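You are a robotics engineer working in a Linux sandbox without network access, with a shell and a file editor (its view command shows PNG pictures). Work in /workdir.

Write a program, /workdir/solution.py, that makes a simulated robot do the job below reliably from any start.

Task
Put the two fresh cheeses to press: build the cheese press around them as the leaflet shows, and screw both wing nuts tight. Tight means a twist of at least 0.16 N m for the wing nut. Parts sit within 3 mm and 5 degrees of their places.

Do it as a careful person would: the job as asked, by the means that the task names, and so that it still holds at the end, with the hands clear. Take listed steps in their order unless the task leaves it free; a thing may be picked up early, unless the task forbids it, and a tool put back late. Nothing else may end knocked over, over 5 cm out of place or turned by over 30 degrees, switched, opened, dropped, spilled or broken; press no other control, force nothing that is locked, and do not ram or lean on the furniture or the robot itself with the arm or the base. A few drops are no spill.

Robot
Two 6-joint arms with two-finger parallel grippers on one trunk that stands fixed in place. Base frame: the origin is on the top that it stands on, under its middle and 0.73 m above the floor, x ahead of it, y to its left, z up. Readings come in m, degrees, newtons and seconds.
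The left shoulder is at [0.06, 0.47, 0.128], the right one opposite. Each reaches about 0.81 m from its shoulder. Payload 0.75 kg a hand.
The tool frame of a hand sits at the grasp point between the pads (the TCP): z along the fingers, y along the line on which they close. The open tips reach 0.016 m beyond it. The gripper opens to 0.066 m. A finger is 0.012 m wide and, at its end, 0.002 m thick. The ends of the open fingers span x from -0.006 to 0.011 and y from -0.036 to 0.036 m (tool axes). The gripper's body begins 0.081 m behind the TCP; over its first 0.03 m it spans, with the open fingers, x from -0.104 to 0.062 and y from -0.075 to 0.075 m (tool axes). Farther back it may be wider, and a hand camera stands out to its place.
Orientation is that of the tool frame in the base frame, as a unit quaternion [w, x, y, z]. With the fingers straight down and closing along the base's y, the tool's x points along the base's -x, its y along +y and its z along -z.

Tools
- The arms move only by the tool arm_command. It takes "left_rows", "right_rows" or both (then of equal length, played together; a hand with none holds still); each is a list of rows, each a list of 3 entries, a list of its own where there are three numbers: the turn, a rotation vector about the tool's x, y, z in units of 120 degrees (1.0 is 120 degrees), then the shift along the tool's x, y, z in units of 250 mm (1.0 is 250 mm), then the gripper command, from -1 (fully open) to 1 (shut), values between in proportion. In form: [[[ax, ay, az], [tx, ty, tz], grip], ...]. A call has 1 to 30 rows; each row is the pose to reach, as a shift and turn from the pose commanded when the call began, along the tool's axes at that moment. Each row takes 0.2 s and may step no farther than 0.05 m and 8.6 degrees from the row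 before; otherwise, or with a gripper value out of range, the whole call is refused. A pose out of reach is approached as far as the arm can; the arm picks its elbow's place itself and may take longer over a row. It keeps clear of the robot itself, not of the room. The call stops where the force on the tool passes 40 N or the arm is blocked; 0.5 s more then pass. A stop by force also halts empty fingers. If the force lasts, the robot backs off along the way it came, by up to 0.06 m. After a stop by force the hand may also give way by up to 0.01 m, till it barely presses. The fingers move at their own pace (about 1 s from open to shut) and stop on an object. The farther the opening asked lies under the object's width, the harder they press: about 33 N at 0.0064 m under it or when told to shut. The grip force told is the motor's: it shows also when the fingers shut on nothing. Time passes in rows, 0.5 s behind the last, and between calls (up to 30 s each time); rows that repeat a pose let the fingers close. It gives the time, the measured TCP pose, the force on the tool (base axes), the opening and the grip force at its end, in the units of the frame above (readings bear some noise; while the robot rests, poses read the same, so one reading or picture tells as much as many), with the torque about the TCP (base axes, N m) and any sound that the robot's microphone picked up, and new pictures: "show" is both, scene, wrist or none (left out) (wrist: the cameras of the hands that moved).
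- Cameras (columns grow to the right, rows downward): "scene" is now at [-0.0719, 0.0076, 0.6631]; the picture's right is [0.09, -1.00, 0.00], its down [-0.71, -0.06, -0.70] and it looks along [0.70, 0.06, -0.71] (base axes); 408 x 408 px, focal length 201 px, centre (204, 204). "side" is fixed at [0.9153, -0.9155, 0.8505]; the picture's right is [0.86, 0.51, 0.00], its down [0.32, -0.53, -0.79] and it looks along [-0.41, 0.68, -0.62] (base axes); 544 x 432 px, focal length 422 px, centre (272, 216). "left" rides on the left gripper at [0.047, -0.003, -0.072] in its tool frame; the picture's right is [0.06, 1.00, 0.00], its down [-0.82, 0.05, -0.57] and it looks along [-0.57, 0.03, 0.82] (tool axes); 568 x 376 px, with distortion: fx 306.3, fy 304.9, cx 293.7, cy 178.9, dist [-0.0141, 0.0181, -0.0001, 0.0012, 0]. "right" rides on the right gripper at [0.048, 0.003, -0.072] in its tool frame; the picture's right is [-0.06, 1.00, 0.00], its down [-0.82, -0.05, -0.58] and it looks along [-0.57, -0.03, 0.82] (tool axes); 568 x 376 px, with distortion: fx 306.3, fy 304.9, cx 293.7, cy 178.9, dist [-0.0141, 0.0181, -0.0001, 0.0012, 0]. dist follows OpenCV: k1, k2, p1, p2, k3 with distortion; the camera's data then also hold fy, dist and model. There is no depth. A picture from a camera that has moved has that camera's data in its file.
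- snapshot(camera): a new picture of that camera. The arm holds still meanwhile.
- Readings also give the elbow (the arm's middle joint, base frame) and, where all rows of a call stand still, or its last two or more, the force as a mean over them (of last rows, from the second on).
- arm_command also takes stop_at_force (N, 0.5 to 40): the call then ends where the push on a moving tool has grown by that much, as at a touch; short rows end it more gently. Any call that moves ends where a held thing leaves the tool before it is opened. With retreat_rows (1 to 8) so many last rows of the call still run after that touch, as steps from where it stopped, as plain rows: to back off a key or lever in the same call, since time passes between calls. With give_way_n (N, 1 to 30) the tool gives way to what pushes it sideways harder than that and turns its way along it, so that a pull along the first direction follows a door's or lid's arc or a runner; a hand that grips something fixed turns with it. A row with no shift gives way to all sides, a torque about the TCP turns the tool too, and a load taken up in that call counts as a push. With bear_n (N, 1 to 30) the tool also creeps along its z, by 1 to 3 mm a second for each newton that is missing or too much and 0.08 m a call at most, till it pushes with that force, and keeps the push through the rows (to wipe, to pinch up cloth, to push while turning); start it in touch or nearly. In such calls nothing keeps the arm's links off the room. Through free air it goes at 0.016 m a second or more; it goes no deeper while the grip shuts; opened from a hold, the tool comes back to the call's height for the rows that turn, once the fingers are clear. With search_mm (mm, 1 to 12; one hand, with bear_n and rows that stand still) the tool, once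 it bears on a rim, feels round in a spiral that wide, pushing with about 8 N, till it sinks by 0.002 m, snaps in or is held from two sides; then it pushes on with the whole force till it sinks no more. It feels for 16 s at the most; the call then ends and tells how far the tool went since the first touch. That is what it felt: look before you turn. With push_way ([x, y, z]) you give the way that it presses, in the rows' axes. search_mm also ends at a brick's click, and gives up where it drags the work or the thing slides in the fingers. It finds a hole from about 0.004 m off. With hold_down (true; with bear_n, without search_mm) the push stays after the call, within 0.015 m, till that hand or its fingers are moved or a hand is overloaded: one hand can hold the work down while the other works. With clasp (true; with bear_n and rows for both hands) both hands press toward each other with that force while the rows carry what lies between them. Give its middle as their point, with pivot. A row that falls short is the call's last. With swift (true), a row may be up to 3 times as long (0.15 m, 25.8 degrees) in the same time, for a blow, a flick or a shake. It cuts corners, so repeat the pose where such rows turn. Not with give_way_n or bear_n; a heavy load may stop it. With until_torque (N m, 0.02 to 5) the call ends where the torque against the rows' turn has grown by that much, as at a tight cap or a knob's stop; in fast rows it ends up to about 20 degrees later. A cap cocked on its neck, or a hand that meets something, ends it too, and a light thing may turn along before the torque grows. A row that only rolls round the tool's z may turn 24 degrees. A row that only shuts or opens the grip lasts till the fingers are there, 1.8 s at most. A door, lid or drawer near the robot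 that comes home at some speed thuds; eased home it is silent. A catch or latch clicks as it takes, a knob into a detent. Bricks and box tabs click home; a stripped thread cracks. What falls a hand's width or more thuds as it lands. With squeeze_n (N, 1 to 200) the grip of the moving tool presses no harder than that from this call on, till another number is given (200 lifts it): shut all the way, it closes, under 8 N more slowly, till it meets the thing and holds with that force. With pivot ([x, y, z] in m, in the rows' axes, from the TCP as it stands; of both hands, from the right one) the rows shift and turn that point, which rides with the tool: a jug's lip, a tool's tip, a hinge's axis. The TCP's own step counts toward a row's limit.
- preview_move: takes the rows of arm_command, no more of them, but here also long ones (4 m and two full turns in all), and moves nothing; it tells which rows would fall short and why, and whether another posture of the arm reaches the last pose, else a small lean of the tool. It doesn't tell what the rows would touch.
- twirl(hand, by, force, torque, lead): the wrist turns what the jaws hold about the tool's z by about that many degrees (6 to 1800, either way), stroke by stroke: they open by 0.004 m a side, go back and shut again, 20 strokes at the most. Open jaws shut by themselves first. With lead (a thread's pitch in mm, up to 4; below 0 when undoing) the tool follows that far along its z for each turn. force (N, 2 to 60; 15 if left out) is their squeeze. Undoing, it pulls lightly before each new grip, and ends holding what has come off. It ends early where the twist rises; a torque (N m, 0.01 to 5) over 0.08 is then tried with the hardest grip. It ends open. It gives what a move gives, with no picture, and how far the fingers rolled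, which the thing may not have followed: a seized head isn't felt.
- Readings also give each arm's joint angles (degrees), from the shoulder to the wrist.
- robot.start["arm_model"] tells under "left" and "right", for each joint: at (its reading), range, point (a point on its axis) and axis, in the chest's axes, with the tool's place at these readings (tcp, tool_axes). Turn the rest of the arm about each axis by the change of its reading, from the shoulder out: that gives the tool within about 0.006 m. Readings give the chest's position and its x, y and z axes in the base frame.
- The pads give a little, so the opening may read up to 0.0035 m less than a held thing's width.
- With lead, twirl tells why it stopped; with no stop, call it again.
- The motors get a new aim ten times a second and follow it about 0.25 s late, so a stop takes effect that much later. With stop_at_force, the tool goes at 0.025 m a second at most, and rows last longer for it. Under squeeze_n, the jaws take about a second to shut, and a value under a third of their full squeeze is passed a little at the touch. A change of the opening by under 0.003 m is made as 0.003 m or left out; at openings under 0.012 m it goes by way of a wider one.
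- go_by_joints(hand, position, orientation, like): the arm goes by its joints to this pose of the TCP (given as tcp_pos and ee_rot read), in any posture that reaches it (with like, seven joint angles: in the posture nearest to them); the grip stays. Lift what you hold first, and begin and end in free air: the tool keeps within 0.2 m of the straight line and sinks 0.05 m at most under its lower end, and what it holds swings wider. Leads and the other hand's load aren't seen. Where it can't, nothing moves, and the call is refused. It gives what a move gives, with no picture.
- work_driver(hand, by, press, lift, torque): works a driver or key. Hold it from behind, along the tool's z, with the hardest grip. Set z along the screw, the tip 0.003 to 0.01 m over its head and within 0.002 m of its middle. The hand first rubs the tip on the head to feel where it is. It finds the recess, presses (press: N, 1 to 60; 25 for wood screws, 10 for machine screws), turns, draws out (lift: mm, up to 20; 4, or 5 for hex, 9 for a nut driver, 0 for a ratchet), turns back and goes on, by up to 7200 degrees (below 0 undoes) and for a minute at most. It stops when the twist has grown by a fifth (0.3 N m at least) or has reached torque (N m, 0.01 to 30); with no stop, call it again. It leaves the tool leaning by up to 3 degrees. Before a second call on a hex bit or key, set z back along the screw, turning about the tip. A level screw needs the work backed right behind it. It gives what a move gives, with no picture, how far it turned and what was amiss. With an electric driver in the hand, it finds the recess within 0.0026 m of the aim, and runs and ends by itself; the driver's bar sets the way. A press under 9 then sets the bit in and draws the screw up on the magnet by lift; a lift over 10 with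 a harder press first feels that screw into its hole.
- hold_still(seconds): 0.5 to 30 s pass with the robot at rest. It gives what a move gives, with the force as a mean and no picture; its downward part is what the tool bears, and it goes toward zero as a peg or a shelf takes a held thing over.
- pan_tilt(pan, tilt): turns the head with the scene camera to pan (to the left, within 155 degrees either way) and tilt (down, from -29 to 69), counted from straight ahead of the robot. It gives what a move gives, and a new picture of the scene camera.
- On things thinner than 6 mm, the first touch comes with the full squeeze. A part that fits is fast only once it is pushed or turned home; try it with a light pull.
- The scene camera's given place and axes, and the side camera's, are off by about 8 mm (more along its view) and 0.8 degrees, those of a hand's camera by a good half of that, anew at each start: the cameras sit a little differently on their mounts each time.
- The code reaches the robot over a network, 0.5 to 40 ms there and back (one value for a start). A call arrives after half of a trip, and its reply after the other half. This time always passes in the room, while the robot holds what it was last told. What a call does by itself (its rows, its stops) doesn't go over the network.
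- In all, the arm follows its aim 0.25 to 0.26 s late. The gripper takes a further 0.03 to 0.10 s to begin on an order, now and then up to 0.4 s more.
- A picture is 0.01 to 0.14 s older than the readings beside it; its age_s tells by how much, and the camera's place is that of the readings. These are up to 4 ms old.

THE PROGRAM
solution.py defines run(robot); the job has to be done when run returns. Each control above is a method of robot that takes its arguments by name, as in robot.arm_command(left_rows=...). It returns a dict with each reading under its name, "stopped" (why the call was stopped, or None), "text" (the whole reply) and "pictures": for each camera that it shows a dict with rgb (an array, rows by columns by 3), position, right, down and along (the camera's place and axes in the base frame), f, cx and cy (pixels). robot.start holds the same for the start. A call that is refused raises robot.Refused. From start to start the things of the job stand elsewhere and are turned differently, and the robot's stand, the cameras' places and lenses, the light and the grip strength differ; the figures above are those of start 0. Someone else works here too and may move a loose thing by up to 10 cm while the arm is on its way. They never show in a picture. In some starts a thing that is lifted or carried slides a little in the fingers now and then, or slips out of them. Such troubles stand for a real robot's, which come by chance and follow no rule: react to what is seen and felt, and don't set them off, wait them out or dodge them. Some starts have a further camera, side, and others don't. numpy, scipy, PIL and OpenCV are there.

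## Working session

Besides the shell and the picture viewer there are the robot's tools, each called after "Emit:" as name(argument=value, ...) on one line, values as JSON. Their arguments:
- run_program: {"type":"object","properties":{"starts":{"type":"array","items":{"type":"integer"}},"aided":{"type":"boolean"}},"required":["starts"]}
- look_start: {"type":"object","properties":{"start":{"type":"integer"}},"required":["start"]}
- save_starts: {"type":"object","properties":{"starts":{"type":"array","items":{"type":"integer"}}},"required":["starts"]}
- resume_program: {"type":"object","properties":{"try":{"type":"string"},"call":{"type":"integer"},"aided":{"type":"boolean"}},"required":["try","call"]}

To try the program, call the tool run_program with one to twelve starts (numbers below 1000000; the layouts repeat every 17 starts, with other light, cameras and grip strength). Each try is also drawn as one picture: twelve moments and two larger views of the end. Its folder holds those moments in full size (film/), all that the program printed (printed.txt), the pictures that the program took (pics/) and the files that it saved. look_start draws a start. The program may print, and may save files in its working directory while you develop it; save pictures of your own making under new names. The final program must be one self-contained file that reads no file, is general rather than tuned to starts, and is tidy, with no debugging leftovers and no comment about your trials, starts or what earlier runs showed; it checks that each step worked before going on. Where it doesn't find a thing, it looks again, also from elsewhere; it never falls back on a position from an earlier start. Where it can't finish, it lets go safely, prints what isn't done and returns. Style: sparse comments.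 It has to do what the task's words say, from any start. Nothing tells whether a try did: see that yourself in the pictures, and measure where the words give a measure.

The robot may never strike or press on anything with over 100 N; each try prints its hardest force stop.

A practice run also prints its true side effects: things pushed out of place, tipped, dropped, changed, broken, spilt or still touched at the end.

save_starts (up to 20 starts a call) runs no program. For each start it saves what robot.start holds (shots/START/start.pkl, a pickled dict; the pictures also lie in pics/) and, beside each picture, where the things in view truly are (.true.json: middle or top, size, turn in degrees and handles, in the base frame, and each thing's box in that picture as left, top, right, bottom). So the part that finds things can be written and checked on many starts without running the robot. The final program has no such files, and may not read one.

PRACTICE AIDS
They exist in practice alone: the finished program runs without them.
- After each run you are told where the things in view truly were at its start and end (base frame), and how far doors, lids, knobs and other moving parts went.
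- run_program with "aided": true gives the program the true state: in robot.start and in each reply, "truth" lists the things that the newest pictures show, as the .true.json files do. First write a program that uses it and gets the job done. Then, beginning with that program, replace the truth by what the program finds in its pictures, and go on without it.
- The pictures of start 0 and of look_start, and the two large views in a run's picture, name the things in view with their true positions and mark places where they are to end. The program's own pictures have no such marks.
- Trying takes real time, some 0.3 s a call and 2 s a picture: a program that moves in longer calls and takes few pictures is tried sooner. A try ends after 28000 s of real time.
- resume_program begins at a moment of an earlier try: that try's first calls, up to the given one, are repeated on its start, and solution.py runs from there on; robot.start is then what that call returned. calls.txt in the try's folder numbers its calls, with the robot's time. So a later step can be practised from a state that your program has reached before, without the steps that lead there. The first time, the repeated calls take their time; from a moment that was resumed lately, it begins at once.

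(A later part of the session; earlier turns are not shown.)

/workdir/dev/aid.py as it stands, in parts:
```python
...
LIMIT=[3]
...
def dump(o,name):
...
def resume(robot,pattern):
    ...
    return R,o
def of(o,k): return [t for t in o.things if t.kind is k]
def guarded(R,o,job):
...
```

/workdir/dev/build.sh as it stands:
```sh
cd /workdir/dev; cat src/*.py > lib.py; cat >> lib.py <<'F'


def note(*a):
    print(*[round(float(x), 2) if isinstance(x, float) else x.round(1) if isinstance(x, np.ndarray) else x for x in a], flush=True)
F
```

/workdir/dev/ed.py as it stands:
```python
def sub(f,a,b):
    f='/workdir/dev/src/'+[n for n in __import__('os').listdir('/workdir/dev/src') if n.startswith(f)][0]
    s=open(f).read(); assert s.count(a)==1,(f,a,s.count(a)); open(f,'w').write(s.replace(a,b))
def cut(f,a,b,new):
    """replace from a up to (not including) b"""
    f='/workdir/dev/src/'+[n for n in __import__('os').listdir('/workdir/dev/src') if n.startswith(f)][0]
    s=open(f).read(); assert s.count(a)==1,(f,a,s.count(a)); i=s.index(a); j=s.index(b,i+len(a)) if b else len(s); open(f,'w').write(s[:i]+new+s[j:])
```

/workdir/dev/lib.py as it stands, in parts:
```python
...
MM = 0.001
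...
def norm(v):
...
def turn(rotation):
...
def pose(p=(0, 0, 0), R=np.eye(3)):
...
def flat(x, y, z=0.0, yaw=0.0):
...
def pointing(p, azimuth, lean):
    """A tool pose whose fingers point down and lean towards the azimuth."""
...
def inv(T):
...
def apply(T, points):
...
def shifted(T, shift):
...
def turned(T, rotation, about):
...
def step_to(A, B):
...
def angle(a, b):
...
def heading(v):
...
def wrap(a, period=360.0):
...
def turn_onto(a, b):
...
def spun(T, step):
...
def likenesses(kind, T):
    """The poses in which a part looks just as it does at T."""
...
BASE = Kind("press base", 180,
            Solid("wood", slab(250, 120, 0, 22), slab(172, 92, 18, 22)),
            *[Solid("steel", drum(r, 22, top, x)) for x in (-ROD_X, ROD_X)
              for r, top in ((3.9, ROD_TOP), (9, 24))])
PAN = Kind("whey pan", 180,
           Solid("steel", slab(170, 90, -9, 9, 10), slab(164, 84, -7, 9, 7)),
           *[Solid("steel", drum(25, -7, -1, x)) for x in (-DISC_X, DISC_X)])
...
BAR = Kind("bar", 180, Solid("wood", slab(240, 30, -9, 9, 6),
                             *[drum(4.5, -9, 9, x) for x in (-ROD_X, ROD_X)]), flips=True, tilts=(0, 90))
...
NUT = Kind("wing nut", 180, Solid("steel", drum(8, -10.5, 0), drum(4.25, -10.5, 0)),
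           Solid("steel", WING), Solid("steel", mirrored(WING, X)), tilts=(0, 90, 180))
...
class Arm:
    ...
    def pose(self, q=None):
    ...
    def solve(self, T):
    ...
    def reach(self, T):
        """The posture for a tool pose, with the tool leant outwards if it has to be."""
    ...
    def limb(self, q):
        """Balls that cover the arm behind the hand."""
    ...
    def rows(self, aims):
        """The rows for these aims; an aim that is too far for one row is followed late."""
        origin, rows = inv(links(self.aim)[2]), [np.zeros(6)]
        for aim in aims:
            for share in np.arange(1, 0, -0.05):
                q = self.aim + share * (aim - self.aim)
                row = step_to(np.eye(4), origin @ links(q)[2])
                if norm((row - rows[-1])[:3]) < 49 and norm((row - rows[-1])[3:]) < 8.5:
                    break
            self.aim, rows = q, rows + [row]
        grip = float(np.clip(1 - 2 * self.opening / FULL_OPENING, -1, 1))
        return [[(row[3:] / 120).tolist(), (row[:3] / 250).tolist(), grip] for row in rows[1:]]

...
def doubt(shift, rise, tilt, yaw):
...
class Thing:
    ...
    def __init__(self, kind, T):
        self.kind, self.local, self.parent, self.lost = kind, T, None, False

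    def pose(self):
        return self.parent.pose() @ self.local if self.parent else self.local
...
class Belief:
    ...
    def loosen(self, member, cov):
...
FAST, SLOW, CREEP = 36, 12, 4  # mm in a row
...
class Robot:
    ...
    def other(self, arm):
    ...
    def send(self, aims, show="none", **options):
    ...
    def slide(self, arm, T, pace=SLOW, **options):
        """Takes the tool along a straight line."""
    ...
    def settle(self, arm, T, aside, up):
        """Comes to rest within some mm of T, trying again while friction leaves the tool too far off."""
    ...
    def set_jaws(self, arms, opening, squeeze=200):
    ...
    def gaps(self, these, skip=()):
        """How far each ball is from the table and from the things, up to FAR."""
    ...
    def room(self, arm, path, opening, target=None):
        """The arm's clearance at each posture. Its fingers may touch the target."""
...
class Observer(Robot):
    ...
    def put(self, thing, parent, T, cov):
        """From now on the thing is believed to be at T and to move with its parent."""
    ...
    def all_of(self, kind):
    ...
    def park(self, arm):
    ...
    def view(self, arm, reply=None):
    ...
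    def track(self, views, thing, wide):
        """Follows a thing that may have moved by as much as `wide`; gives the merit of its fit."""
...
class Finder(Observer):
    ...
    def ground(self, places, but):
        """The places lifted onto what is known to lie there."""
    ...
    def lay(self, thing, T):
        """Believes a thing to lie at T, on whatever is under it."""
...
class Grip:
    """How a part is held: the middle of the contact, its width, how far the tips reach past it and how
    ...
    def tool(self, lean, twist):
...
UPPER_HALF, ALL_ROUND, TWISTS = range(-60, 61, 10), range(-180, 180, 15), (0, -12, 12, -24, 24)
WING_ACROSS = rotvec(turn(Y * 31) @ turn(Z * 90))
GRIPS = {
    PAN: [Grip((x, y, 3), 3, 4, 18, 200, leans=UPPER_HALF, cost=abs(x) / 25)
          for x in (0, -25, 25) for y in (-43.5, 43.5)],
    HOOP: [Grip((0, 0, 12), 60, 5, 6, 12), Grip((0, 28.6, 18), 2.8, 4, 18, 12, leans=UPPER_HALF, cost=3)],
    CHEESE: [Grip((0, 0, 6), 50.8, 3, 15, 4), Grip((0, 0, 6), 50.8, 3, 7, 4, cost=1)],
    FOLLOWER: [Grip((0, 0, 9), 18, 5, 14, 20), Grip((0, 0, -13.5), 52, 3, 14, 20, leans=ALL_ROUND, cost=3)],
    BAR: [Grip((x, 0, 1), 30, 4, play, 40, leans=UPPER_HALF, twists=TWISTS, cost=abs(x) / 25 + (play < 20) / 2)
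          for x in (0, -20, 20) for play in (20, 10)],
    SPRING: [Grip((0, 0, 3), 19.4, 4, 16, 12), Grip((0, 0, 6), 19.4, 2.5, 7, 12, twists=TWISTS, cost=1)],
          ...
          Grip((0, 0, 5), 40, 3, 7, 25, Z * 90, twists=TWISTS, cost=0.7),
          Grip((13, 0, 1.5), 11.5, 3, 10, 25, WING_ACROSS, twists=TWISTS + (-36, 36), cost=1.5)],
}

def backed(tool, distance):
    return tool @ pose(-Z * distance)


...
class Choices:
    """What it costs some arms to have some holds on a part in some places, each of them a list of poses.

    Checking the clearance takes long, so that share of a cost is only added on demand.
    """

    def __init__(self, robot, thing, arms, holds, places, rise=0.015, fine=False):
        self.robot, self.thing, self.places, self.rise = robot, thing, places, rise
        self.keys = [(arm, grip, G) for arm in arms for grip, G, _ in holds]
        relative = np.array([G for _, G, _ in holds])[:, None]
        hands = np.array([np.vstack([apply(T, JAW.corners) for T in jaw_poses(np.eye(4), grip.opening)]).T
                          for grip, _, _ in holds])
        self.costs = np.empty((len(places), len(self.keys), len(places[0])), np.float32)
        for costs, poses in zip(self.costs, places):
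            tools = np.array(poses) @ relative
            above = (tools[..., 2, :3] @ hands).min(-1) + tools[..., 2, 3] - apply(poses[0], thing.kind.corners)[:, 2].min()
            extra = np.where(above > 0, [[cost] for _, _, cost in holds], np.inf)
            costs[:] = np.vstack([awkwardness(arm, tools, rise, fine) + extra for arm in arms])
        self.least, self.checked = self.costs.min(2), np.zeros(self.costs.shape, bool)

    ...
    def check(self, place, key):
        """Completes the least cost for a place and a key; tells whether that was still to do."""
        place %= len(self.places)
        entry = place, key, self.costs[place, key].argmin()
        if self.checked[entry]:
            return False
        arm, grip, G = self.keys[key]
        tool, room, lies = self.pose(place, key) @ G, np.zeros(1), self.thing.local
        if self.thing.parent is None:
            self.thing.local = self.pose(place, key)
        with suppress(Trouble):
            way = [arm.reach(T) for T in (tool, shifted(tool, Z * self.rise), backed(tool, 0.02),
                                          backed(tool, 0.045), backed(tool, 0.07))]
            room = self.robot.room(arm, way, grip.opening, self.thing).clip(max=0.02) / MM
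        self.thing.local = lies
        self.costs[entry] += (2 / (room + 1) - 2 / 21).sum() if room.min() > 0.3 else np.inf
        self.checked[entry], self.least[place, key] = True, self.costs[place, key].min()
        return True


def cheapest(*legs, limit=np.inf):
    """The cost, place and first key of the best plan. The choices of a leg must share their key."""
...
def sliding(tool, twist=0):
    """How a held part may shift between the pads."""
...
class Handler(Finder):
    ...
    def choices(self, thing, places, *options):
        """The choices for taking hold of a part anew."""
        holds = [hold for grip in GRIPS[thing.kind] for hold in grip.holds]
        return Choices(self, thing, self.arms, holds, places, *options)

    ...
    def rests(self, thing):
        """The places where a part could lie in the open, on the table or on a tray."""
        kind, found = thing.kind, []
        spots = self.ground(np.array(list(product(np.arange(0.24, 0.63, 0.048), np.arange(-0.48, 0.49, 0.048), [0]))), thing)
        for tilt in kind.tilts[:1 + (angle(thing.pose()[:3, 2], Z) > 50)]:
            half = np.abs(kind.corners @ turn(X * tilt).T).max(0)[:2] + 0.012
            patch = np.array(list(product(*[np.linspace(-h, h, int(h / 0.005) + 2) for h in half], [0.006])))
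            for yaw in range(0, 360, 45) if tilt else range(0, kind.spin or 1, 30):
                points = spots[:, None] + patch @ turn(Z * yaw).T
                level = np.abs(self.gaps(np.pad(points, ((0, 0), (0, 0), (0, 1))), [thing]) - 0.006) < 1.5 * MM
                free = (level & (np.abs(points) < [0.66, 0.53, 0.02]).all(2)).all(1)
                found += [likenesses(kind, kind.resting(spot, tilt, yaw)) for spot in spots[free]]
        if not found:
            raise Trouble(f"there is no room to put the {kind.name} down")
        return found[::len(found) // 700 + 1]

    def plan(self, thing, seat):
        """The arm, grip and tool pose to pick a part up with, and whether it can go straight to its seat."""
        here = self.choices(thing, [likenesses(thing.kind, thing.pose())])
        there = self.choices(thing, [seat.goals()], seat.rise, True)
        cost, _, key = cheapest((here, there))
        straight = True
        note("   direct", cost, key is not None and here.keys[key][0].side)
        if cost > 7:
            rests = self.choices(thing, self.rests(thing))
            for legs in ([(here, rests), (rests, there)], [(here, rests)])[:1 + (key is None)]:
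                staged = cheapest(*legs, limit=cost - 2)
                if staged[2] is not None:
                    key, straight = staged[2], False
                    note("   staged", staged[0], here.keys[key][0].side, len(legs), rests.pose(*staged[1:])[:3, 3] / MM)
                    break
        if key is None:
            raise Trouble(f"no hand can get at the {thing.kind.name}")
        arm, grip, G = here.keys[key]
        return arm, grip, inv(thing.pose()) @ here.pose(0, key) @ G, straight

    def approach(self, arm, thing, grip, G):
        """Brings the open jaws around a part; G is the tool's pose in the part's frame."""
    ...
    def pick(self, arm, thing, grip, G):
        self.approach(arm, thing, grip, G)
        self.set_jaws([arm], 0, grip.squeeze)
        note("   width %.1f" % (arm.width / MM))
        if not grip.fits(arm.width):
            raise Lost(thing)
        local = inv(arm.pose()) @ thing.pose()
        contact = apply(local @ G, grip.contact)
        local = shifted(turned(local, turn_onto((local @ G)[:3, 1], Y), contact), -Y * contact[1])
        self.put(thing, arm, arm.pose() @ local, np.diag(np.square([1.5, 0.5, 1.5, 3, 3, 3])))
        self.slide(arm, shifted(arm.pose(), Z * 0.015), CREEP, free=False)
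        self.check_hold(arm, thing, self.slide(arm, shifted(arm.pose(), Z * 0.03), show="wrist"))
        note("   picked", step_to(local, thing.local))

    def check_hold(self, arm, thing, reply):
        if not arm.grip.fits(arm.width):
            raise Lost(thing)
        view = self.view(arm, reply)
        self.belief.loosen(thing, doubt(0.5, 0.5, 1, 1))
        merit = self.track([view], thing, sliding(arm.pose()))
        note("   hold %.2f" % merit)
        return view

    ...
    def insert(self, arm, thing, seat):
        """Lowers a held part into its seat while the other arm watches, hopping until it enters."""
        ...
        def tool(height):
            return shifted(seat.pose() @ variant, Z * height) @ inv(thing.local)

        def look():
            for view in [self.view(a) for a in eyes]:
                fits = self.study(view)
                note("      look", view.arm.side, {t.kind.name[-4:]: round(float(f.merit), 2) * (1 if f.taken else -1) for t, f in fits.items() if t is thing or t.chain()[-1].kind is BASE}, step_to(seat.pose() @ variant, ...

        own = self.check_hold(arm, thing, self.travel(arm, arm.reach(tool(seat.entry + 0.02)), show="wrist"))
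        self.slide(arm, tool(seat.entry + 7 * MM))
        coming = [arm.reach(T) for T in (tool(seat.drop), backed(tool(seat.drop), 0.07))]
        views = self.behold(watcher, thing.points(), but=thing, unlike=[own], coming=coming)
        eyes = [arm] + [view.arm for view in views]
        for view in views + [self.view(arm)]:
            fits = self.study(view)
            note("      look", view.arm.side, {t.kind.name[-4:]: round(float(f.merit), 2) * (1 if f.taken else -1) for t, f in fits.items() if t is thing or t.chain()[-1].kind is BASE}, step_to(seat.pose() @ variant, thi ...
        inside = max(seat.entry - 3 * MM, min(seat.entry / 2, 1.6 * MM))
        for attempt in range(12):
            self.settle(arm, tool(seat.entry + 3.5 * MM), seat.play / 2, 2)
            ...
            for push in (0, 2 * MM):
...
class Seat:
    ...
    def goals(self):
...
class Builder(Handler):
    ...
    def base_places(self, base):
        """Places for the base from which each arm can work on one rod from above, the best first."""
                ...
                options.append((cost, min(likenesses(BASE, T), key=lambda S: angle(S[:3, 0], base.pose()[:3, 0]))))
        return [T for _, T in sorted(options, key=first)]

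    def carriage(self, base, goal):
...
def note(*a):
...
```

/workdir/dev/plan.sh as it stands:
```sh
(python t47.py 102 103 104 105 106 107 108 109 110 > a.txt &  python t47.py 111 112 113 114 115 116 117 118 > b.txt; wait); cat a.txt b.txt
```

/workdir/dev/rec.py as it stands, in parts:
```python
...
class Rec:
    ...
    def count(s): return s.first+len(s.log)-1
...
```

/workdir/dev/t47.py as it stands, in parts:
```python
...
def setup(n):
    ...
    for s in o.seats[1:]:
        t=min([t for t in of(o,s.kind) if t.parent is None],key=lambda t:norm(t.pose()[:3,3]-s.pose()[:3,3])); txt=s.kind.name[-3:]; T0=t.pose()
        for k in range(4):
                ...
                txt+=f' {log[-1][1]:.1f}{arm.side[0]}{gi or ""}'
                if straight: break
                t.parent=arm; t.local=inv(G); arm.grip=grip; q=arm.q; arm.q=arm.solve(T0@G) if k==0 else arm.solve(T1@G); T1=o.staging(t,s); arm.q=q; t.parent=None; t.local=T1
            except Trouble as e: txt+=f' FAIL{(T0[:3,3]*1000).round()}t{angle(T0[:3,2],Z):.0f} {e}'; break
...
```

View /workdir/dev/m.png

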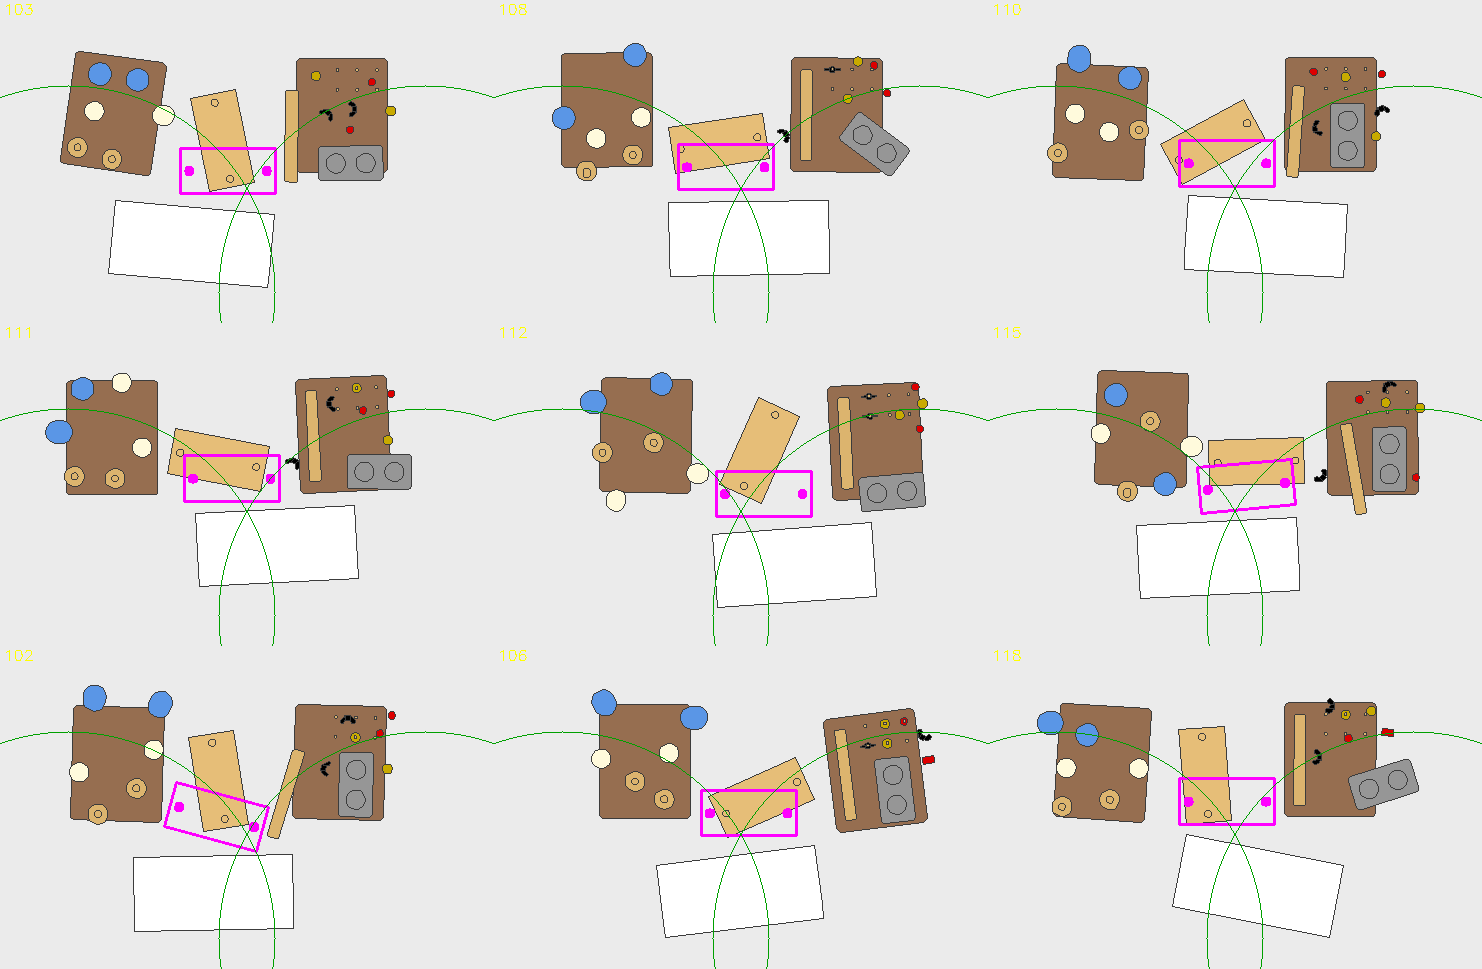

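```bash
cd /workdir/dev; export OMP_NUM_THREADS=1 OPENBLAS_NUM_THREADS=1; grep -h -E "^==|width" ../runs/029_start106/printed.txt ../runs/030_start106/printed.txt ../runs/031_start106/printed.txt | tr '\n' ' '; cat > e1.py <<'E'
from ed import *
sub('i_grip','''twists=TWISTS + (-36, 36), cost=1.5)],''','''twists=TWISTS + (-36, 36), cost=1.5),
          *[Grip((0, 0, -5.2), 10.5, -2.5, 9, 25, X * facing, range(-20, 21, 10), TWISTS, 1) for facing in (-90, 90)]],''')
sub('i_grip','''    Checking the clearance takes long, so that share of a cost is only added on demand.
''','''    Checking the clearance takes long, so that share of a cost is guessed until it is needed.
''')
sub('i_grip','''extra = np.where(above > 0, [[cost] for _, _, cost in holds], np.inf)''','''extra = np.where(above > 0, [[cost + GUESS] for _, _, cost in holds], np.inf)''')
sub('i_grip','''        self.costs[entry] += (2 / (room + 1) - 2 / 21).sum() if room.min() > 0.3 else np.inf
        self.checked[entry], self.least[place, key] = True, self.costs[place, key].min()
''','''        self.costs[entry] += (2 / (room + 1) - 2 / 21).sum() - GUESS if room.min() > 0.3 else np.inf
        if len(self.places) > 1 and room.min() < 5:
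            self.costs[place] += 0.1
        self.checked[entry], self.least[place] = True, self.costs[place].min(1)
''')
sub('i_grip','''WING_ACROSS =''','''GUESS = 0.6
WING_ACROSS =''')
cut('i_handle','''        kind, found = thing.kind, []''','''        if not found:''','''        kind, found = thing.kind, []
        spots = list(product(np.arange(0.24, 0.63, 0.048), np.arange(-0.48, 0.49, 0.048), [0]))
        spots = self.ground(np.array(spots), thing)
        stances = [np.eye(4), pose(R=turn(turn_onto(thing.lay[2, :3], Z)))]
        for stance in stances[:1 + (10 < angle(thing.lay[:3, 2], Z) < 180 - 10 * kind.flips)]:
            corners = apply(stance, kind.corners)
            half = np.abs(corners).max(0)[:2] + 0.012
            patch = np.array(list(product(*[np.linspace(-h, h, int(h / 0.005) + 2) for h in half], [0.006])))
            for yaw in range(0, kind.spin or 1, 30) if stance is stances[0] else range(0, 360, 45):
                points = spots[:, None] + patch @ turn(Z * yaw).T
                level = np.abs(self.gaps(np.pad(points, ((0, 0), (0, 0), (0, 1))), [thing]) - 0.006) < 1.5 * MM
                free = (level & (np.abs(points) < [0.66, 0.53, 0.02]).all(2)).all(1)
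                found += [likenesses(kind, flat(*spot - Z * corners[:, 2].min(), yaw) @ stance) for spot in spots[free]]
''')
sub('i_handle','''        here = self.choices(thing, [likenesses(thing.kind, thing.pose())])
''','''        thing.lay = thing.pose()
        here = self.choices(thing, [likenesses(thing.kind, thing.lay)])
''')
sub('i_handle','''        arm, grip, G = here.keys[key]
        return arm, grip, inv(thing.pose()) @ here.pose(0, key) @ G, straight
''','''        thing.local = here.pose(0, key)
        return *here.keys[key], straight
''')
sub('i_handle','''        contact = apply(local @ G, grip.contact)
        local = shifted(turned(local, turn_onto((local @ G)[:3, 1], Y), contact), -Y * contact[1])
        self.put(thing, arm, arm.pose() @ local, np.diag(np.square([1.5, 0.5, 1.5, 3, 3, 3])))
        self.slide(arm, shifted(arm.pose(), Z * 0.015), CREEP, free=False)
        self.check_hold(arm, thing, self.slide(arm, shifted(arm.pose(), Z * 0.03), show="wrist"))
''','''        contact, squared = apply(local, grip.point), turn_onto(local[:3, :3] @ grip.axes[:, 1], Y)
        local = shifted(turned(local, squared * (1 if norm(squared) < 6 else 0.6), contact), -Y * contact[1])
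        self.put(thing, arm, arm.pose() @ local, np.diag(np.square([1.5, 0.5, 1.5, 3, 3, 3])))
        self.slide(arm, shifted(arm.pose(), Z * 0.015), CREEP, free=False)
        self.check_hold(arm, thing, self.slide(arm, shifted(arm.pose(), Z * 0.03), show="wrist"), norm(squared) / 2)
''')
sub('i_handle','''    def check_hold(self, arm, thing, reply):''','''    def check_hold(self, arm, thing, reply, twist=0):''')
sub('i_handle','''sliding(arm.pose()))''','''sliding(arm.pose(), twist))''')
sub('f_','''        self.kind, self.local, self.parent, self.lost = kind, T, None, False
''','''        self.kind, self.local, self.parent, self.lost = kind, T, None, False
        self.lay = T  # how it lay before it was picked up
''')
E
python e1.py; bash build.sh; sed -i 's/T0=t.pose()/T0=t.pose(); T00=T0/; s/arm.q=arm.solve(T0@G) if k==0 else arm.solve(T1@G)/arm.q=arm.solve(T0@G)/; s/if straight: break/T0=t.pose()\n                if straight: break/' t47.py; time bash plan.sh
```

```text
== 0 press base call 4    widths [0.0076, 0.0076] == 1 whey pan call 20    width 2.3 == 2 hoop call 45    width 59.4    width 59.7    width 59.7 == 2 hoop call 45    width 59.4 == 3 hoop call 69    width 59.1 == 4 cheese call 96    width 49.5 == 4 cheese call 96    width 49.5 == 5 cheese call 126    width 49.2 == 6 follower call 151    width 16.8 == 7 follower call 179    width 16.8 == 8 bar call 205    width 29.4 == 9 spring call 232    width 19.1 == 10 spring call 259    width 18.5 == 11 collar call 285    width 22.8 == 12 collar call 309    width 23.1 == 13 wing nut call 337    width 39.9    width 39.9 == 14 wing nut call 381 102 [380.  80.] 75 lift 30/16|pan 2.2r1|oop 2.9l|oop 3.3l|ese 0.7l|ese 0.3l|wer 0.7l|wer 0.1l|bar 4.7r 3.5r|ing 4.2r 1.3l|ing 1.3r|lar 6.7r 1.7l|lar 1.1r|nut 3.1r|nut 2.8r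 15s
103 [380.  50.] 90 lift 30/14|pan 1.4r|oop 13.4l1|oop 6.0l|ese 3.7l|ese 2.5l|wer 3.9l|wer 1.7l|bar 7.2r 3.8r1|ing 3.7r|ing 0.6r|lar 5.2r|lar 0.8r|nut 2.6r|nut 3.5r 13s
104 [360. -20.] 90 lift 30/15|pan 1.1r|oop 4.4l|oop 1.4l|ese 1.2l|ese 0.6l|wer 0.9l|wer 0.4l|bar 1.0r|ing 4.2r|ing 2.6r|lar 4.2r|lar 0.6r|nut 2.4r|nut 0.2r 1s
105 [400.  30.] 90 lift 30/15|pan 1.3r|oop 1.0l|oop 0.6l|ese 1.4l|ese 0.9l|wer 0.8l|wer 0.3l|bar 2.3r|ing 3.3r|ing 0.7r|lar 3.9r|lar 1.1r|nut 2.6r|nut 1.1r 1s
106 [390. -20.] 90 lift 30/11|pan 0.8r|oop 2.8l|oop 4.2l|ese 1.3l|ese 1.4l|wer 1.1l|wer 1.0l|bar 1.0r|ing 1.9r|ing 2.3r|lar 2.4r|lar 0.9r|nut 3.2r|nut 8.1r4 5.2r2 5s
107 [380. -30.] 85 lift 30/16|pan 0.8r|oop 1.7l|oop 2.4l|ese 1.5l|ese 1.4l|wer 1.2l|wer 1.1l|bar 0.8r|ing 1.7r|ing 0.9r|lar 2.3r|lar 0.5r|nut 3.1r|nut 4.5r 2.3r 6s
108 [390.  40.] 90 lift 30/13|pan 1.3r|oop 1.7l|oop 0.6l|ese 0.8l|ese 0.5l|wer 0.6l|wer 0.3l|bar 2.3r|ing 5.3r1|ing 1.0r|lar 7.3r 1.7l|lar 1.6r|nut 6.6r1 2.7r|nut 1.0r 15s
109 [400.  20.] 90 lift 30/10|pan 1.2r|oop 1.8l|oop 3.3l|ese 1.4l|ese 1.2l|wer 1.1l|wer 0.6l|bar 2.2r|ing 2.8r|ing 1.0r|lar 3.5r|lar 1.3r|nut 3.1r|nut 10.0r4 7.0r2 11s
110 [400.  20.] 90 lift 30/12|pan 4.3r3|oop 1.8l|oop 4.3l|ese 1.1l|ese 0.5l|wer 1.6l|wer 0.4l|bar 2.9r 2.1r|ing 5.2r 2.4l|ing 1.0r|lar 7.4r 3.0l|lar 0.7r|nut 2.8r|nut 9.3r2 0.4r 22s
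111 [420.  40.] 90 lift 30/11|pan 11.3r3 3.2l1|oop 0.9l|oop 0.6l|ese 1.0l|ese 2.0l|wer 0.7l|wer 0.3l|bar 1.2r 1.1r 1.1r 1.1r|ing 13.9r 3.2l|ing 1.0r|lar 12.7r 3.7l|lar 0.8r|nut 11.3r3 6.0r2|nut 6.7r 74s
112 [380. -60.] 90 lift 30/25|pan 25.6r3 4.0l 1.4l1|oop 2.4l|oop 2.2l|ese 1.7l|ese 1.4l|wer 1.7l|wer 1.3l|bar 2.9r4|ing 5.5r1|ing 1.2r|lar 3.3r|lar 1.0r|nut 2.9r|nut 1.5r 8s
113 [380. -40.] 95 lift 30/18|pan 1.0r|oop 1.5l|oop 1.8l|ese 1.8l|ese 1.4l|wer 1.5l|wer 1.0l|bar 0.9r|ing 1.7r|ing 2.2r|lar 2.1r|lar 1.5r|nut 1.8r|nut 4.2r 2.4r 6s
114 [350.  20.] 90 lift 30/15|pan 0.8r|oop 0.4l|oop 1.0l|ese 0.8l|ese 0.4l|wer 0.7l|wer 0.5l|bar 1.7r|ing 2.6r|ing 0.4r|lar 2.9r|lar 0.6r|nut 4.2r 2.8r|nut 4.4r 6s
115 [400. -30.] 95 lift 50/15|pan 0.8r|oop 2.5l|oop 2.2l|ese 2.1l|ese 1.5l|wer 2.1l|wer 1.0l|bar 1.1r|ing 1.8r|ing 0.3r|lar 2.4r|lar 1.1r|nut 13.1r4 9.8r2|nut 2.3r 10s
116 [380.  60.] 85 lift 30/17|pan 1.4r|oop 1.8l|oop 1.8l|ese 1.7l|ese 0.4l|wer 1.8l|wer 0.3l|bar 3.5r|ing 5.1r 1.7l|ing 0.8r|lar 2.8r|lar 0.8r|nut 6.9r2|nut 11.0r3 7.7r2 16s
117 [390. -40.] 90 lift 30/13|pan 0.8r|oop 4.3l 1.5l|oop 3.0l 1.7l|ese 2.2l|ese 1.5l|wer 2.1l|wer 1.2l|bar 0.8r|ing 1.6r|ing 0.6r|lar 2.2r|lar 1.0r|nut 2.5r|nut 3.1r 9s
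118 [420.  20.] 90 lift 30/15|pan 1.2r|oop 1.9l|oop 1.2l|ese 1.5l|ese 1.1l|wer 1.1l|wer 1.0l|bar 3.1r|ing 3.6r|ing 2.5r|lar 4.5r|lar 1.3r|nut 7.8r3 5.3r2|nut 15.6r2 5.0r2 8s
real	2m20.106s
user	3m52.093s
sys	0m1.196s
```

```bash
cd /workdir/dev; export OMP_NUM_THREADS=1 OPENBLAS_NUM_THREADS=1; cat > e1.py <<'E'
from ed import *
cut('i_handle','''        stances = [np.eye(4), pose(''','''            corners = apply(stance''','''        tilt = angle(thing.lay[:3, 2], Z)
        stances = [pose(R=turn(X * tilt)) for tilt in kind.tilts[:1 + (50 < tilt < 180 - 50 * kind.flips)]]
        if kind is NUT or all(abs(wrap(tilt - other, 180)) > 10 for other in kind.tilts):
            stances.append(pose(R=turn(turn_onto(thing.lay[2, :3], Z))))
        for stance in stances:
''')
E
python e1.py; bash build.sh; cat > t55.py <<'E'
from t47 import *
n=int(sys.argv[1]); upto=int(sys.argv[2]); o=setup(n); b=of(o,BASE)[0]; b.local=o.base_places(b)[0]; o.seats[0].thing=b
for s in o.seats[1:upto]:
    t=[t for t in of(o,s.kind) if t.parent is None][0]; o.put(t,s.parent.thing,s.pose(),doubt(1,1,1,1)); s.thing=t
s=o.seats[upto]; t=[t for t in of(o,s.kind) if t.parent is None][0]
there=o.choices(t,[s.goals()],s.rise,True); print(np.isfinite(there.least).sum())
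for k in range(len(there.keys)):
    while np.isfinite(there.least[0,k]) and there.check(0,k): pass
for a in o.arms: print(a.side,sorted([(round(float(c),1),GRIPS[t.kind].index(k[1])) for k,c in zip(there.keys,there.least[0]) if k[0] is a and np.isfinite(c)])[:8])
t0=time.time(); R=o.rests(t); rests=o.choices(t,R); here=o.choices(t,[likenesses(t.kind,t.pose())])
print(len(R),sorted({tuple((p[0][:2,3]/MM).round()) for p in R if abs(p[0][1,3])<.2}))
print(cheapest((here,rests),(rests,there)),time.time()-t0)
E
python t55.py 111 8
```

```text
124
left [(0.7, 0), (1.2, 0), (1.2, 1), (1.2, 4), (1.3, 4), (1.4, 0), (1.5, 0), (1.7, 1)]
right []
65 [(np.float64(528.0), np.float64(48.0)), (np.float64(528.0), np.float64(96.0)), (np.float64(576.0), np.float64(48.0)), (np.float64(576.0), np.float64(96.0)), (np.float64(624.0), np.float64(48.0)), (np.float64(624.0), np.float64(96.0))]
(inf, None, None) 0.6359508037567139
```

```bash
cd /workdir/dev; export OMP_NUM_THREADS=1 OPENBLAS_NUM_THREADS=1; cat > t56.py <<'E'
from t47 import *
for n in map(int,sys.argv[1:]):
  o=setup(n); b=of(o,BASE)[0]; o.seats[0].thing=b; P=o.base_places(b); print(n,len(P),'leaflet',(of(o,LEAFLET)[0].pose()[:2,3]/MM).round(),heading(of(o,LEAFLET)[0].pose()[:3,0]))
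  for T in P[:14]:
    b.local=T; out=[]
    for si in (1,8):
        s=o.seats[si]; t=of(o,s.kind)[0]
        there=Choices(o,t,[o.right],[h for g in GRIPS[t.kind] for h in g.holds],[s.goals()],s.rise,True)
        out.append(round(cheapest([there])[0],1))
    s=o.seats[8]; A=pointing(s.pose()[:3,3],90,0); q=o.right.reach(A); L=o.right.limb(q); g=o.gaps(L)
    print('  ',(T[:2,3]/MM).round(),round(heading(T[:3,0])),out,g.argmin(),(g.min()/MM).round(1),(L[g.argmin()]/MM).round())
E
python t56.py 111 110
```

```text
111 12 leaflet [243. -79.] 3.0000000000000004
   [420.  40.] 90 [inf, inf] 15 -39.0 [ 201. -265.  261.   38.]
   [410.  30.] 95 [inf, inf] 15 -42.2 [ 203. -260.  250.   38.]
   [420.  40.] 85 [inf, inf] 15 -39.0 [ 201. -265.  261.   38.]
   [430.  40.] 85 [inf, inf] 15 -39.9 [ 207. -262.  248.   38.]
   [410.  40.] 95 [inf, inf] 15 -41.6 [ 198. -263.  260.   38.]
   [410.  40.] 90 [inf, inf] 15 -41.6 [ 198. -263.  260.   38.]
   [420.  30.] 95 [inf, inf] 15 -39.9 [ 206. -262.  250.   38.]
   [410.  50.] 90 [inf, inf] 15 -41.4 [ 198. -260.  256.   38.]
   [430.  40.] 80 [inf, inf] 15 -39.9 [ 207. -262.  248.   38.]
   [410.  30.] 90 [inf, 2.1] 15 -42.2 [ 203. -260.  250.   38.]
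   [420.  30.] 90 [inf, 3.6] 15 -39.9 [ 206. -262.  250.   38.]
   [430.  30.] 90 [inf, inf] 16 -39.7 [ 195. -283.  241.   38.]
110 159 leaflet [207. -81.] -3.0000000000000004
   [400.  20.] 90 [3.0, 1.5] 17 -21.5 [ 180. -297.  234.   38.]
   [410.  20.] 90 [3.0, 1.6] 17 -20.0 [ 183. -298.  231.   38.]
   [410.  30.] 90 [3.5, 1.8] 17 -20.3 [ 180. -299.  236.   38.]
   [400.  30.] 85 [3.4, 1.5] 17 -22.3 [ 177. -297.  236.   38.]
   [410.  30.] 85 [4.2, 1.7] 17 -20.3 [ 180. -299.  236.   38.]
   [420.  20.] 90 [3.0, 1.8] 17 -18.4 [ 185. -299.  230.   38.]
   [400.  30.] 90 [3.1, 1.6] 17 -22.3 [ 177. -297.  236.   38.]
   [400.  20.] 85 [3.0, 1.4] 17 -21.5 [ 180. -297.  234.   38.]
   [420.  30.] 85 [4.2, 1.9] 17 -18.3 [ 182. -300.  236.   38.]
   [410.  20.] 85 [3.0, 1.5] 17 -20.0 [ 183. -298.  231.   38.]
   [410.  20.] 95 [3.0, 1.8] 17 -20.0 [ 183. -298.  231.   38.]
   [410.  30.] 80 [4.4, 1.6] 17 -20.3 [ 180. -299.  236.   38.]
   [420.  30.] 90 [4.5, 2.1] 17 -18.3 [ 182. -300.  236.   38.]
   [410.  40.] 85 [6.2, 2.0] 17 -22.9 [ 179. -296.  231.   38.]
```

```bash
cd /workdir/dev; export OMP_NUM_THREADS=1 OPENBLAS_NUM_THREADS=1; cat > e1.py <<'E'
from ed import *
sub('j_','''        return [T for _, T in sorted(options, key=first)]
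''','''        options = [(cost + self.hindrance(base, T) / 4, T) for cost, T in sorted(options, key=first)[:16]]
        return [T for _, T in sorted(options, key=first)]

    def hindrance(self, base, T):
        """What it would cost to put the pan and the bar in with the base at T."""
        lies, base.local, cost = base.local, T, 0
        for seat, thing in product(self.seats, self.all_of(PAN) + self.all_of(BAR)):
            if seat.kind is thing.kind:
                arm = min(self.arms, key=lambda arm: norm(arm.shoulder - thing.pose()[:3, 3]))
                there = Choices(self, thing, [arm], holds_on(thing.kind), [likenesses(thing.kind, T @ seat.local)],
                                seat.rise, True)
                cost += min(cheapest([there], limit=10)[0], 10)
        base.local = lies
        return cost
''')
sub('i_handle','''        holds = [hold for grip in GRIPS[thing.kind] for hold in grip.holds]
        return Choices(self, thing, self.arms, holds, places, *options)''','''        return Choices(self, thing, self.arms, holds_on(thing.kind), places, *options)''')
sub('i_grip','''def backed(''','''def holds_on(kind):
    return [hold for grip in GRIPS[kind] for hold in grip.holds]


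def backed(''')
sub('i_grip','''for x in (0, -20, 20) for play in (20, 10)],''','''for x in (0, -20, 20, -45, 45) for play in (20, 10)],''')
E
python e1.py; bash build.sh; time bash plan.sh
```

```text
102 [380.  80.] 80 lift 30/16|pan 2.2r|oop 2.9l|oop 4.1l|ese 0.7l|ese 0.3l|wer 0.8l|wer 0.1l|bar 4.3r 3.1r|ing 4.2r 1.2l|ing 1.3r|lar 6.6r 1.7l|lar 1.1r|nut 3.1r|nut 2.8r 14s
103 [370.  50.] 90 lift 30/15|pan 1.3r|oop 7.0l|oop 3.4l|ese 5.5l|ese 2.5l|wer 5.7l|wer 1.4l|bar 5.3r 2.2r|ing 3.7r|ing 0.6r|lar 4.5r|lar 0.8r|nut 2.6r|nut 3.0r 9s
104 [360. -20.] 90 lift 30/15|pan 1.1r|oop 4.4l|oop 1.4l|ese 1.2l|ese 0.6l|wer 0.9l|wer 0.4l|bar 1.0r|ing 4.2r|ing 2.6r|lar 4.2r|lar 0.6r|nut 2.4r|nut 0.2r 1s
105 [390.  20.] 90 lift 50/17|pan 1.2r|oop 1.7l|oop 0.7l|ese 1.8l|ese 0.9l|wer 1.1l|wer 0.3l|bar 2.0r|ing 2.8r|ing 0.6r|lar 3.1r|lar 1.0r|nut 2.5r|nut 1.1r 1s
106 [390. -20.] 90 lift 30/11|pan 0.8r|oop 2.8l|oop 4.2l|ese 1.3l|ese 1.4l|wer 1.1l|wer 1.0l|bar 1.0r|ing 1.9r|ing 2.3r|lar 2.4r|lar 0.9r|nut 3.2r|nut 5.3r4 2.3r 5s
107 [380. -30.] 85 lift 30/16|pan 0.8r|oop 1.7l|oop 2.4l|ese 1.5l|ese 1.4l|wer 1.2l|wer 1.1l|bar 0.8r|ing 1.7r|ing 0.9r|lar 2.3r|lar 0.5r|nut 3.1r|nut 4.5r 2.3r 6s
108 [390.  40.] 90 lift 30/13|pan 1.3r|oop 1.7l|oop 0.6l|ese 0.8l|ese 0.5l|wer 0.6l|wer 0.3l|bar 2.3r|ing 5.3r1|ing 1.0r|lar 7.3r 1.7l|lar 1.6r|nut 6.6r1 2.7r|nut 1.0r 15s
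109 [400.  20.] 90 lift 30/10|pan 1.2r|oop 1.8l|oop 3.3l|ese 1.4l|ese 1.2l|wer 1.1l|wer 0.6l|bar 2.2r|ing 2.8r|ing 1.0r|lar 3.5r|lar 1.3r|nut 3.1r|nut 5.8r3 2.6r 5s
110 [400.  20.] 90 lift 30/12|pan 4.3r3|oop 1.8l|oop 4.3l|ese 1.1l|ese 0.5l|wer 1.6l|wer 0.4l|bar 2.9r 2.1r|ing 5.2r 2.4l|ing 1.0r|lar 7.4r 3.0l|lar 0.7r|nut 2.8r|nut 5.6r3 2.8r 21s
111 [420.  40.] 90 lift 30/11|pan 11.3r3 3.2l1|oop 0.9l|oop 0.6l|ese 1.0l|ese 2.0l|wer 0.7l|wer 0.3l|bar 7.8r6|ing 13.9r 3.2l|ing 1.0r|lar 12.7r 3.7l|lar 0.8r|nut 11.3r3 6.6r2|nut 6.7r 45s
112 [380. -60.] 90 lift 30/25|pan 25.6r3 4.0l 1.4l1|oop 2.4l|oop 2.2l|ese 1.7l|ese 1.4l|wer 1.7l|wer 1.3l|bar 2.9r4|ing 5.5r1|ing 1.2r|lar 3.3r|lar 1.0r|nut 2.9r|nut 1.5r 7s
113 [370. -40.] 90 lift 30/19|pan 1.2r|oop 1.6l|oop 1.6l|ese 1.6l|ese 1.4l|wer 1.3l|wer 0.9l|bar 0.8r|ing 1.7r|ing 2.1r|lar 2.1r|lar 1.5r|nut 1.6r|nut 4.1r 2.3r 5s
114 [350.  -0.] 85 lift 30/15|pan 0.6r1|oop 0.5l|oop 1.0l|ese 1.0l|ese 0.4l|wer 0.7l|wer 0.3l|bar 0.8r|ing 2.1r|ing 0.4r|lar 2.9r|lar 0.6r|nut 3.6r 2.4r|nut 4.4r 6s
115 [400. -30.] 95 lift 50/15|pan 0.8r|oop 2.5l|oop 2.2l|ese 2.1l|ese 1.5l|wer 2.1l|wer 1.0l|bar 1.1r|ing 1.8r|ing 0.3r|lar 2.4r|lar 1.1r|nut 5.2r4 2.4r|nut 2.3r 5s
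116 [380.  60.] 85 lift 30/17|pan 1.4r|oop 1.8l|oop 1.8l|ese 1.7l|ese 0.4l|wer 1.8l|wer 0.3l|bar 3.5r|ing 5.1r 1.7l|ing 0.8r|lar 2.8r|lar 0.8r|nut 6.9r2|nut 5.1r3 2.3r 10s
117 [380. -40.] 90 lift 30/14|pan 0.7r|oop 4.7l 1.8l|oop 2.1l 0.8l|ese 2.1l|ese 1.4l|wer 2.0l|wer 1.1l|bar 0.8r|ing 1.6r|ing 0.6r|lar 2.1r|lar 1.0r|nut 2.3r|nut 3.1r 8s
118 [420.  20.] 90 lift 30/15|pan 1.2r|oop 1.9l|oop 1.2l|ese 1.5l|ese 1.1l|wer 1.1l|wer 1.0l|bar 3.1r|ing 3.6r|ing 2.5r|lar 4.5r|lar 1.3r|nut 5.3r3 2.5r|nut 15.6r2 5.0r2 8s
real	1m56.198s
user	3m26.245s
sys	0m0.907s
```

```bash
cd /workdir/dev; export OMP_NUM_THREADS=1 OPENBLAS_NUM_THREADS=1; cat > e1.py <<'E'
from ed import *
cut('i_handle','''        def look():''','''        own = self.check_hold''','''        def look(views):
            merit = self.track(views + [self.view(a) for a in eyes if a not in [view.arm for view in views]],
                               thing, sliding(arm.pose()))
            note("      look %.2f" % merit, len(eyes), step_to(seat.pose() @ variant, thing.pose()) - np.r_[0, 0, seat.entry / MM, 0, 0, 0])

''')
cut('i_handle','''        for view in views + [self.view(arm)]:
            fits''','''        inside = max(''','''        look(views)
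''')
sub('i_handle','''            look()
''','''            look([])
''')
sub('d_','''                if norm((row - rows[-1])[:3]) < 49 and norm((row - rows[-1])[3:]) < 8.5:
''','''                step = np.abs(row - rows[-1])
                if norm(step[:3]) < 49 and norm(step[3:]) < (8.5 if step[:5].max() > 1e-6 else 23.5):
''')
E
python e1.py; bash build.sh; cat > ../solution.py <<'E'
import sys; sys.path.insert(0,'/workdir/dev')
from aid import *
def run(robot):
    R,o=resume(robot,'031_start106/state_14_*')
    for t in o.things: t.lay=t.pose()
    LIMIT[0]=2
    guarded(R,o,o.build)
E
```

```text
(no output)
```

Emit:
resume_program(try="031_start106", call=381, aided=true)

```text
start 106: the program ran to its end; ended at 1015 s after 37 calls; force stops 0; side effects: none; picture: runs/034_start106/film.png
truly, at the start (base frame, m): cheese press base middle [0.431, -0.056, 0.08], turned 114.0 degrees; whey pan middle [0.451, -0.408, 0.019], turned -173.0 degrees; press bar middle [0.49, -0.277, 0.019], turned -173.0 degrees; cheese hoop middle [0.641, 0.12, 0.032], turned -159.0 degrees; fresh cheese middle [0.548, 0.187, 0.025], turned -144.0 degrees; cheese follower middle [0.427, 0.2, 0.028], turned 90.0 degrees; press spring middle [0.63, -0.431, 0.025], turned 97.0 degrees; spring collar middle [0.624, -0.381, 0.015], turned 97.0 degrees; cheese hoop middle [0.681, 0.357, 0.03], turned 114.0 degrees; fresh cheese middle [0.533, 0.365, 0.025], turned -134.0 degrees; cheese follower middle [0.474, 0.276, 0.028], turned 154.0 degrees; press spring middle [0.53, -0.496, 0.009], turned 10.0 degrees; spring collar middle [0.572, -0.388, 0.015], turned 97.0 degrees; wing nut middle [0.592, -0.482, 0.008], turned 58.0 degrees; wing nut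 middle [0.566, -0.336, 0.021], turned 97.0 degrees; leaflet middle [0.183, 0.002, 0.133], turned 97.0 degrees
truly, at the end (base frame, m): cheese press base middle [0.393, -0.022, 0.08], turned 90.0 degrees; whey pan middle [0.393, -0.023, 0.027], turned -90.0 degrees; press bar middle [0.392, -0.021, 0.101], turned -90.0 degrees; cheese hoop middle [0.393, -0.063, 0.046], turned 172.0 degrees; fresh cheese middle [0.393, -0.063, 0.041], turned -97.0 degrees; cheese follower middle [0.393, -0.064, 0.074], turned 118.0 degrees; press spring middle [0.391, 0.08, 0.125], turned 142.0 degrees; spring collar middle [0.393, -0.124, 0.145], turned 67.0 degrees; cheese hoop middle [0.393, 0.017, 0.046], turned 147.0 degrees; fresh cheese middle [0.392, 0.019, 0.041], turned -12.0 degrees; cheese follower middle [0.393, 0.016, 0.074], turned -145.0 degrees; press spring middle [0.394, -0.125, 0.125], turned 165.0 degrees; spring collar middle [0.391, 0.08, 0.145], turned 113.0 degrees; wing nut middle [0.393, -0.124, 0.169], turned -165.0 degrees; wing nut middle [0.392, 0.08, 0.169], turned 165.0 degrees; leaflet middle [0.183, 0.002, 0.133], turned 97.0 degrees
== 14 wing nut call 381
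   direct inf False
   staged 5.44 right 2 [ 432.  -432.    17.2]
   approach 0.61 [ 0.  -0.   0.  -0.   0.1 -0. ]
   approach 0.62 [ 0.  -0.   0.  -0.1  0.  -0. ]
   width 10.6
   hold 0.71
   picked [-0.2  0.   0.5 -1.3 -1.8 -0.8]
   hold 0.73
      shifted wing nut [49.  49.1 71.3] [ -0.6   0.8  -0.2   0.2 -16.1   0.1]
   set down 0.76 [ 432. -192.    8.] [ -1.6   0.4   0.2   0.1 -16.3   0.2]
   direct 5.49 right
   approach 0.64 [-0.2  0.  -0.7 -0.1  0.2 -0.1]
   approach 0.61 [-0.3  0.  -0.9 -0.3  0.3 -0.1]
   width 10.9
   hold 0.62
   picked [-0.5 -0.6  0.7  2.1  0.5  1.5]
      shifted wing nut [55.4 62.2 62.9] [ 1.3  1.2 -2.8 -0.4  0.5 -0. ]
   hold 0.62
      look 0.60 2 [-2.7 -0.3  7.8  0.6  0.2  0.3]
   hover [-0.4 -0.   3.4  0.   0.1  0. ] [ 35.  -3. 116.  53.  33.  61.]
   probe 0 [ 0.4  0.3 -3.4  0.3 -0.1  0.1]
      look 0.69 2 [-0.1  0.  -2.4  0.4  0.  -0. ]
   aside 0.1 above -1.2
   confirm 0.70 0.71 aside 0.5 height -0.1 [-0.4  0.4 -0.1  0.1 -0.   0.1] [-0.4  0.4 -0.1  0.4 -0.2  0. ]
   took 115s cpu 12s
```

```bash
cd /workdir/dev; export OMP_NUM_THREADS=1 OPENBLAS_NUM_THREADS=1; cat > e1.py <<'E'
from ed import *
cut('i_handle','''        tilt = angle(thing.lay[:3, 2], Z)
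''','''            corners = apply(stance''','''        stances = [np.eye(4), pose(R=turn(turn_onto(thing.lay[2, :3], Z)))]
        for stance in stances[:1 + (10 < angle(thing.lay[:3, 2], Z) < 180 - 10 * kind.flips)]:
''')
E
python e1.py; bash build.sh; ls ../runs/034_start106; cat > ../solution.py <<'E'
import sys; sys.path.insert(0,'/workdir/dev')
from aid import *
PITCH=1.25*MM; ROLL=np.eye(6)[5]
WRENCH=Grip((0,0,4),40,8,14,200,Z*90); WRENCH.contact=np.array([.5,0,8.6])*MM
G=WRENCH.tool(0,0)
def upright(nut,q5,arm):
    T=flat(*nut.pose()[:3,3],heading(nut.pose()[:3,0]))
    def off(S):
        q=arm.solve(S@G); return 999 if q is None else abs(q[5]-q5)
    return min(spun(T,180),key=off)
def wring(o,seat,strokes,limit):
    nut=seat.thing; arm=min(o.arms,key=lambda a:norm(a.shoulder-nut.pose()[:3,3])); o.park(o.other(arm))
    nut.local=inv(nut.parent.pose())@upright(nut,-60,arm)
    o.approach(arm,nut,WRENCH,G)
    for k in range(strokes):
        t0=time.time()
        r0=o.set_jaws([arm],0); w=arm.width; s=arm.q[5]; a=arm.aim; amount=90-s; n=int(abs(amount)/22.6)+1
        r=o.send({arm:[a+ROLL*amount*min(i/n,1) for i in range(1,n+4)]})
        did=arm.q[5]-s; lag=arm.aim[5]-arm.q[5]
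        nut.local=shifted(nut.local@flat(0,0,yaw=-did),-Z*PITCH*did/360); o.belief.loosen(nut,doubt(.3,.4,.3,3))
        r2=o.set_jaws([arm],WRENCH.opening)
        nut.local=inv(nut.parent.pose())@upright(nut,-90,arm); a=arm.aim; amount=arm.solve(nut.pose()@G)[5]-a[5]; n=int(abs(amount)/22.6)+1
        v=o.view(arm,o.send({arm:[a+ROLL*amount*min(i/n,1) for i in range(1,n+2)]},show='wrist'))
        P=nut.pose(); m=o.track([v],nut,doubt(.5,1,.5,8))
        tr={t['name']+str(int(t['centre'][1]>0)):t['centre'] for t in R.log[-1]['r'].get('truth') or []}; side=str(int(arm is o.left))
        print(arm.side[0],k,'w %.1f did %.0f lag %.2f'%(w/MM,did,lag),'mz %.3f %.3f %.3f'%tuple(x[arm.side+'_moment'][2] for x in (r0,r,r2)),'m %.2f'%m,step_to(P,nut.pose()).round(1)[[0,1,2,5]],'z %.1f'%(nut.pose()[2,3]/MM),[tr.get(n,[0,0,0])[2] for n in('wing nut'+side,'spring collar'+side,'press bar0','cheese follower'+side)],step_to(arm.pose(),nut.pose()@G).round(1)[:3],'%.0fs'%(time.time()-t0),flush=True)
        if abs(r[arm.side+'_moment'][2])>limit: break
        o.settle(arm,upright(nut,-90,arm)@G,1.2,1.5)
    o.slide(arm,backed(arm.pose(),.07))
def run(robot):
    global R
    R,o=resume(robot,'034_start106/state_end_*')
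    def job():
        for s in o.seats[-2:]: wring(o,s,16,.2)
        dump(o,f'state_down_{R.count()}.pkl')
        for s in o.seats[-2:]: wring(o,s,5,.3)
    guarded(R,o,job)
E
```

```text
calls.txt
film
film.png
log.pkl
pics
printed.txt
solution.py
state_14_381.pkl
state_end_418.pkl
```

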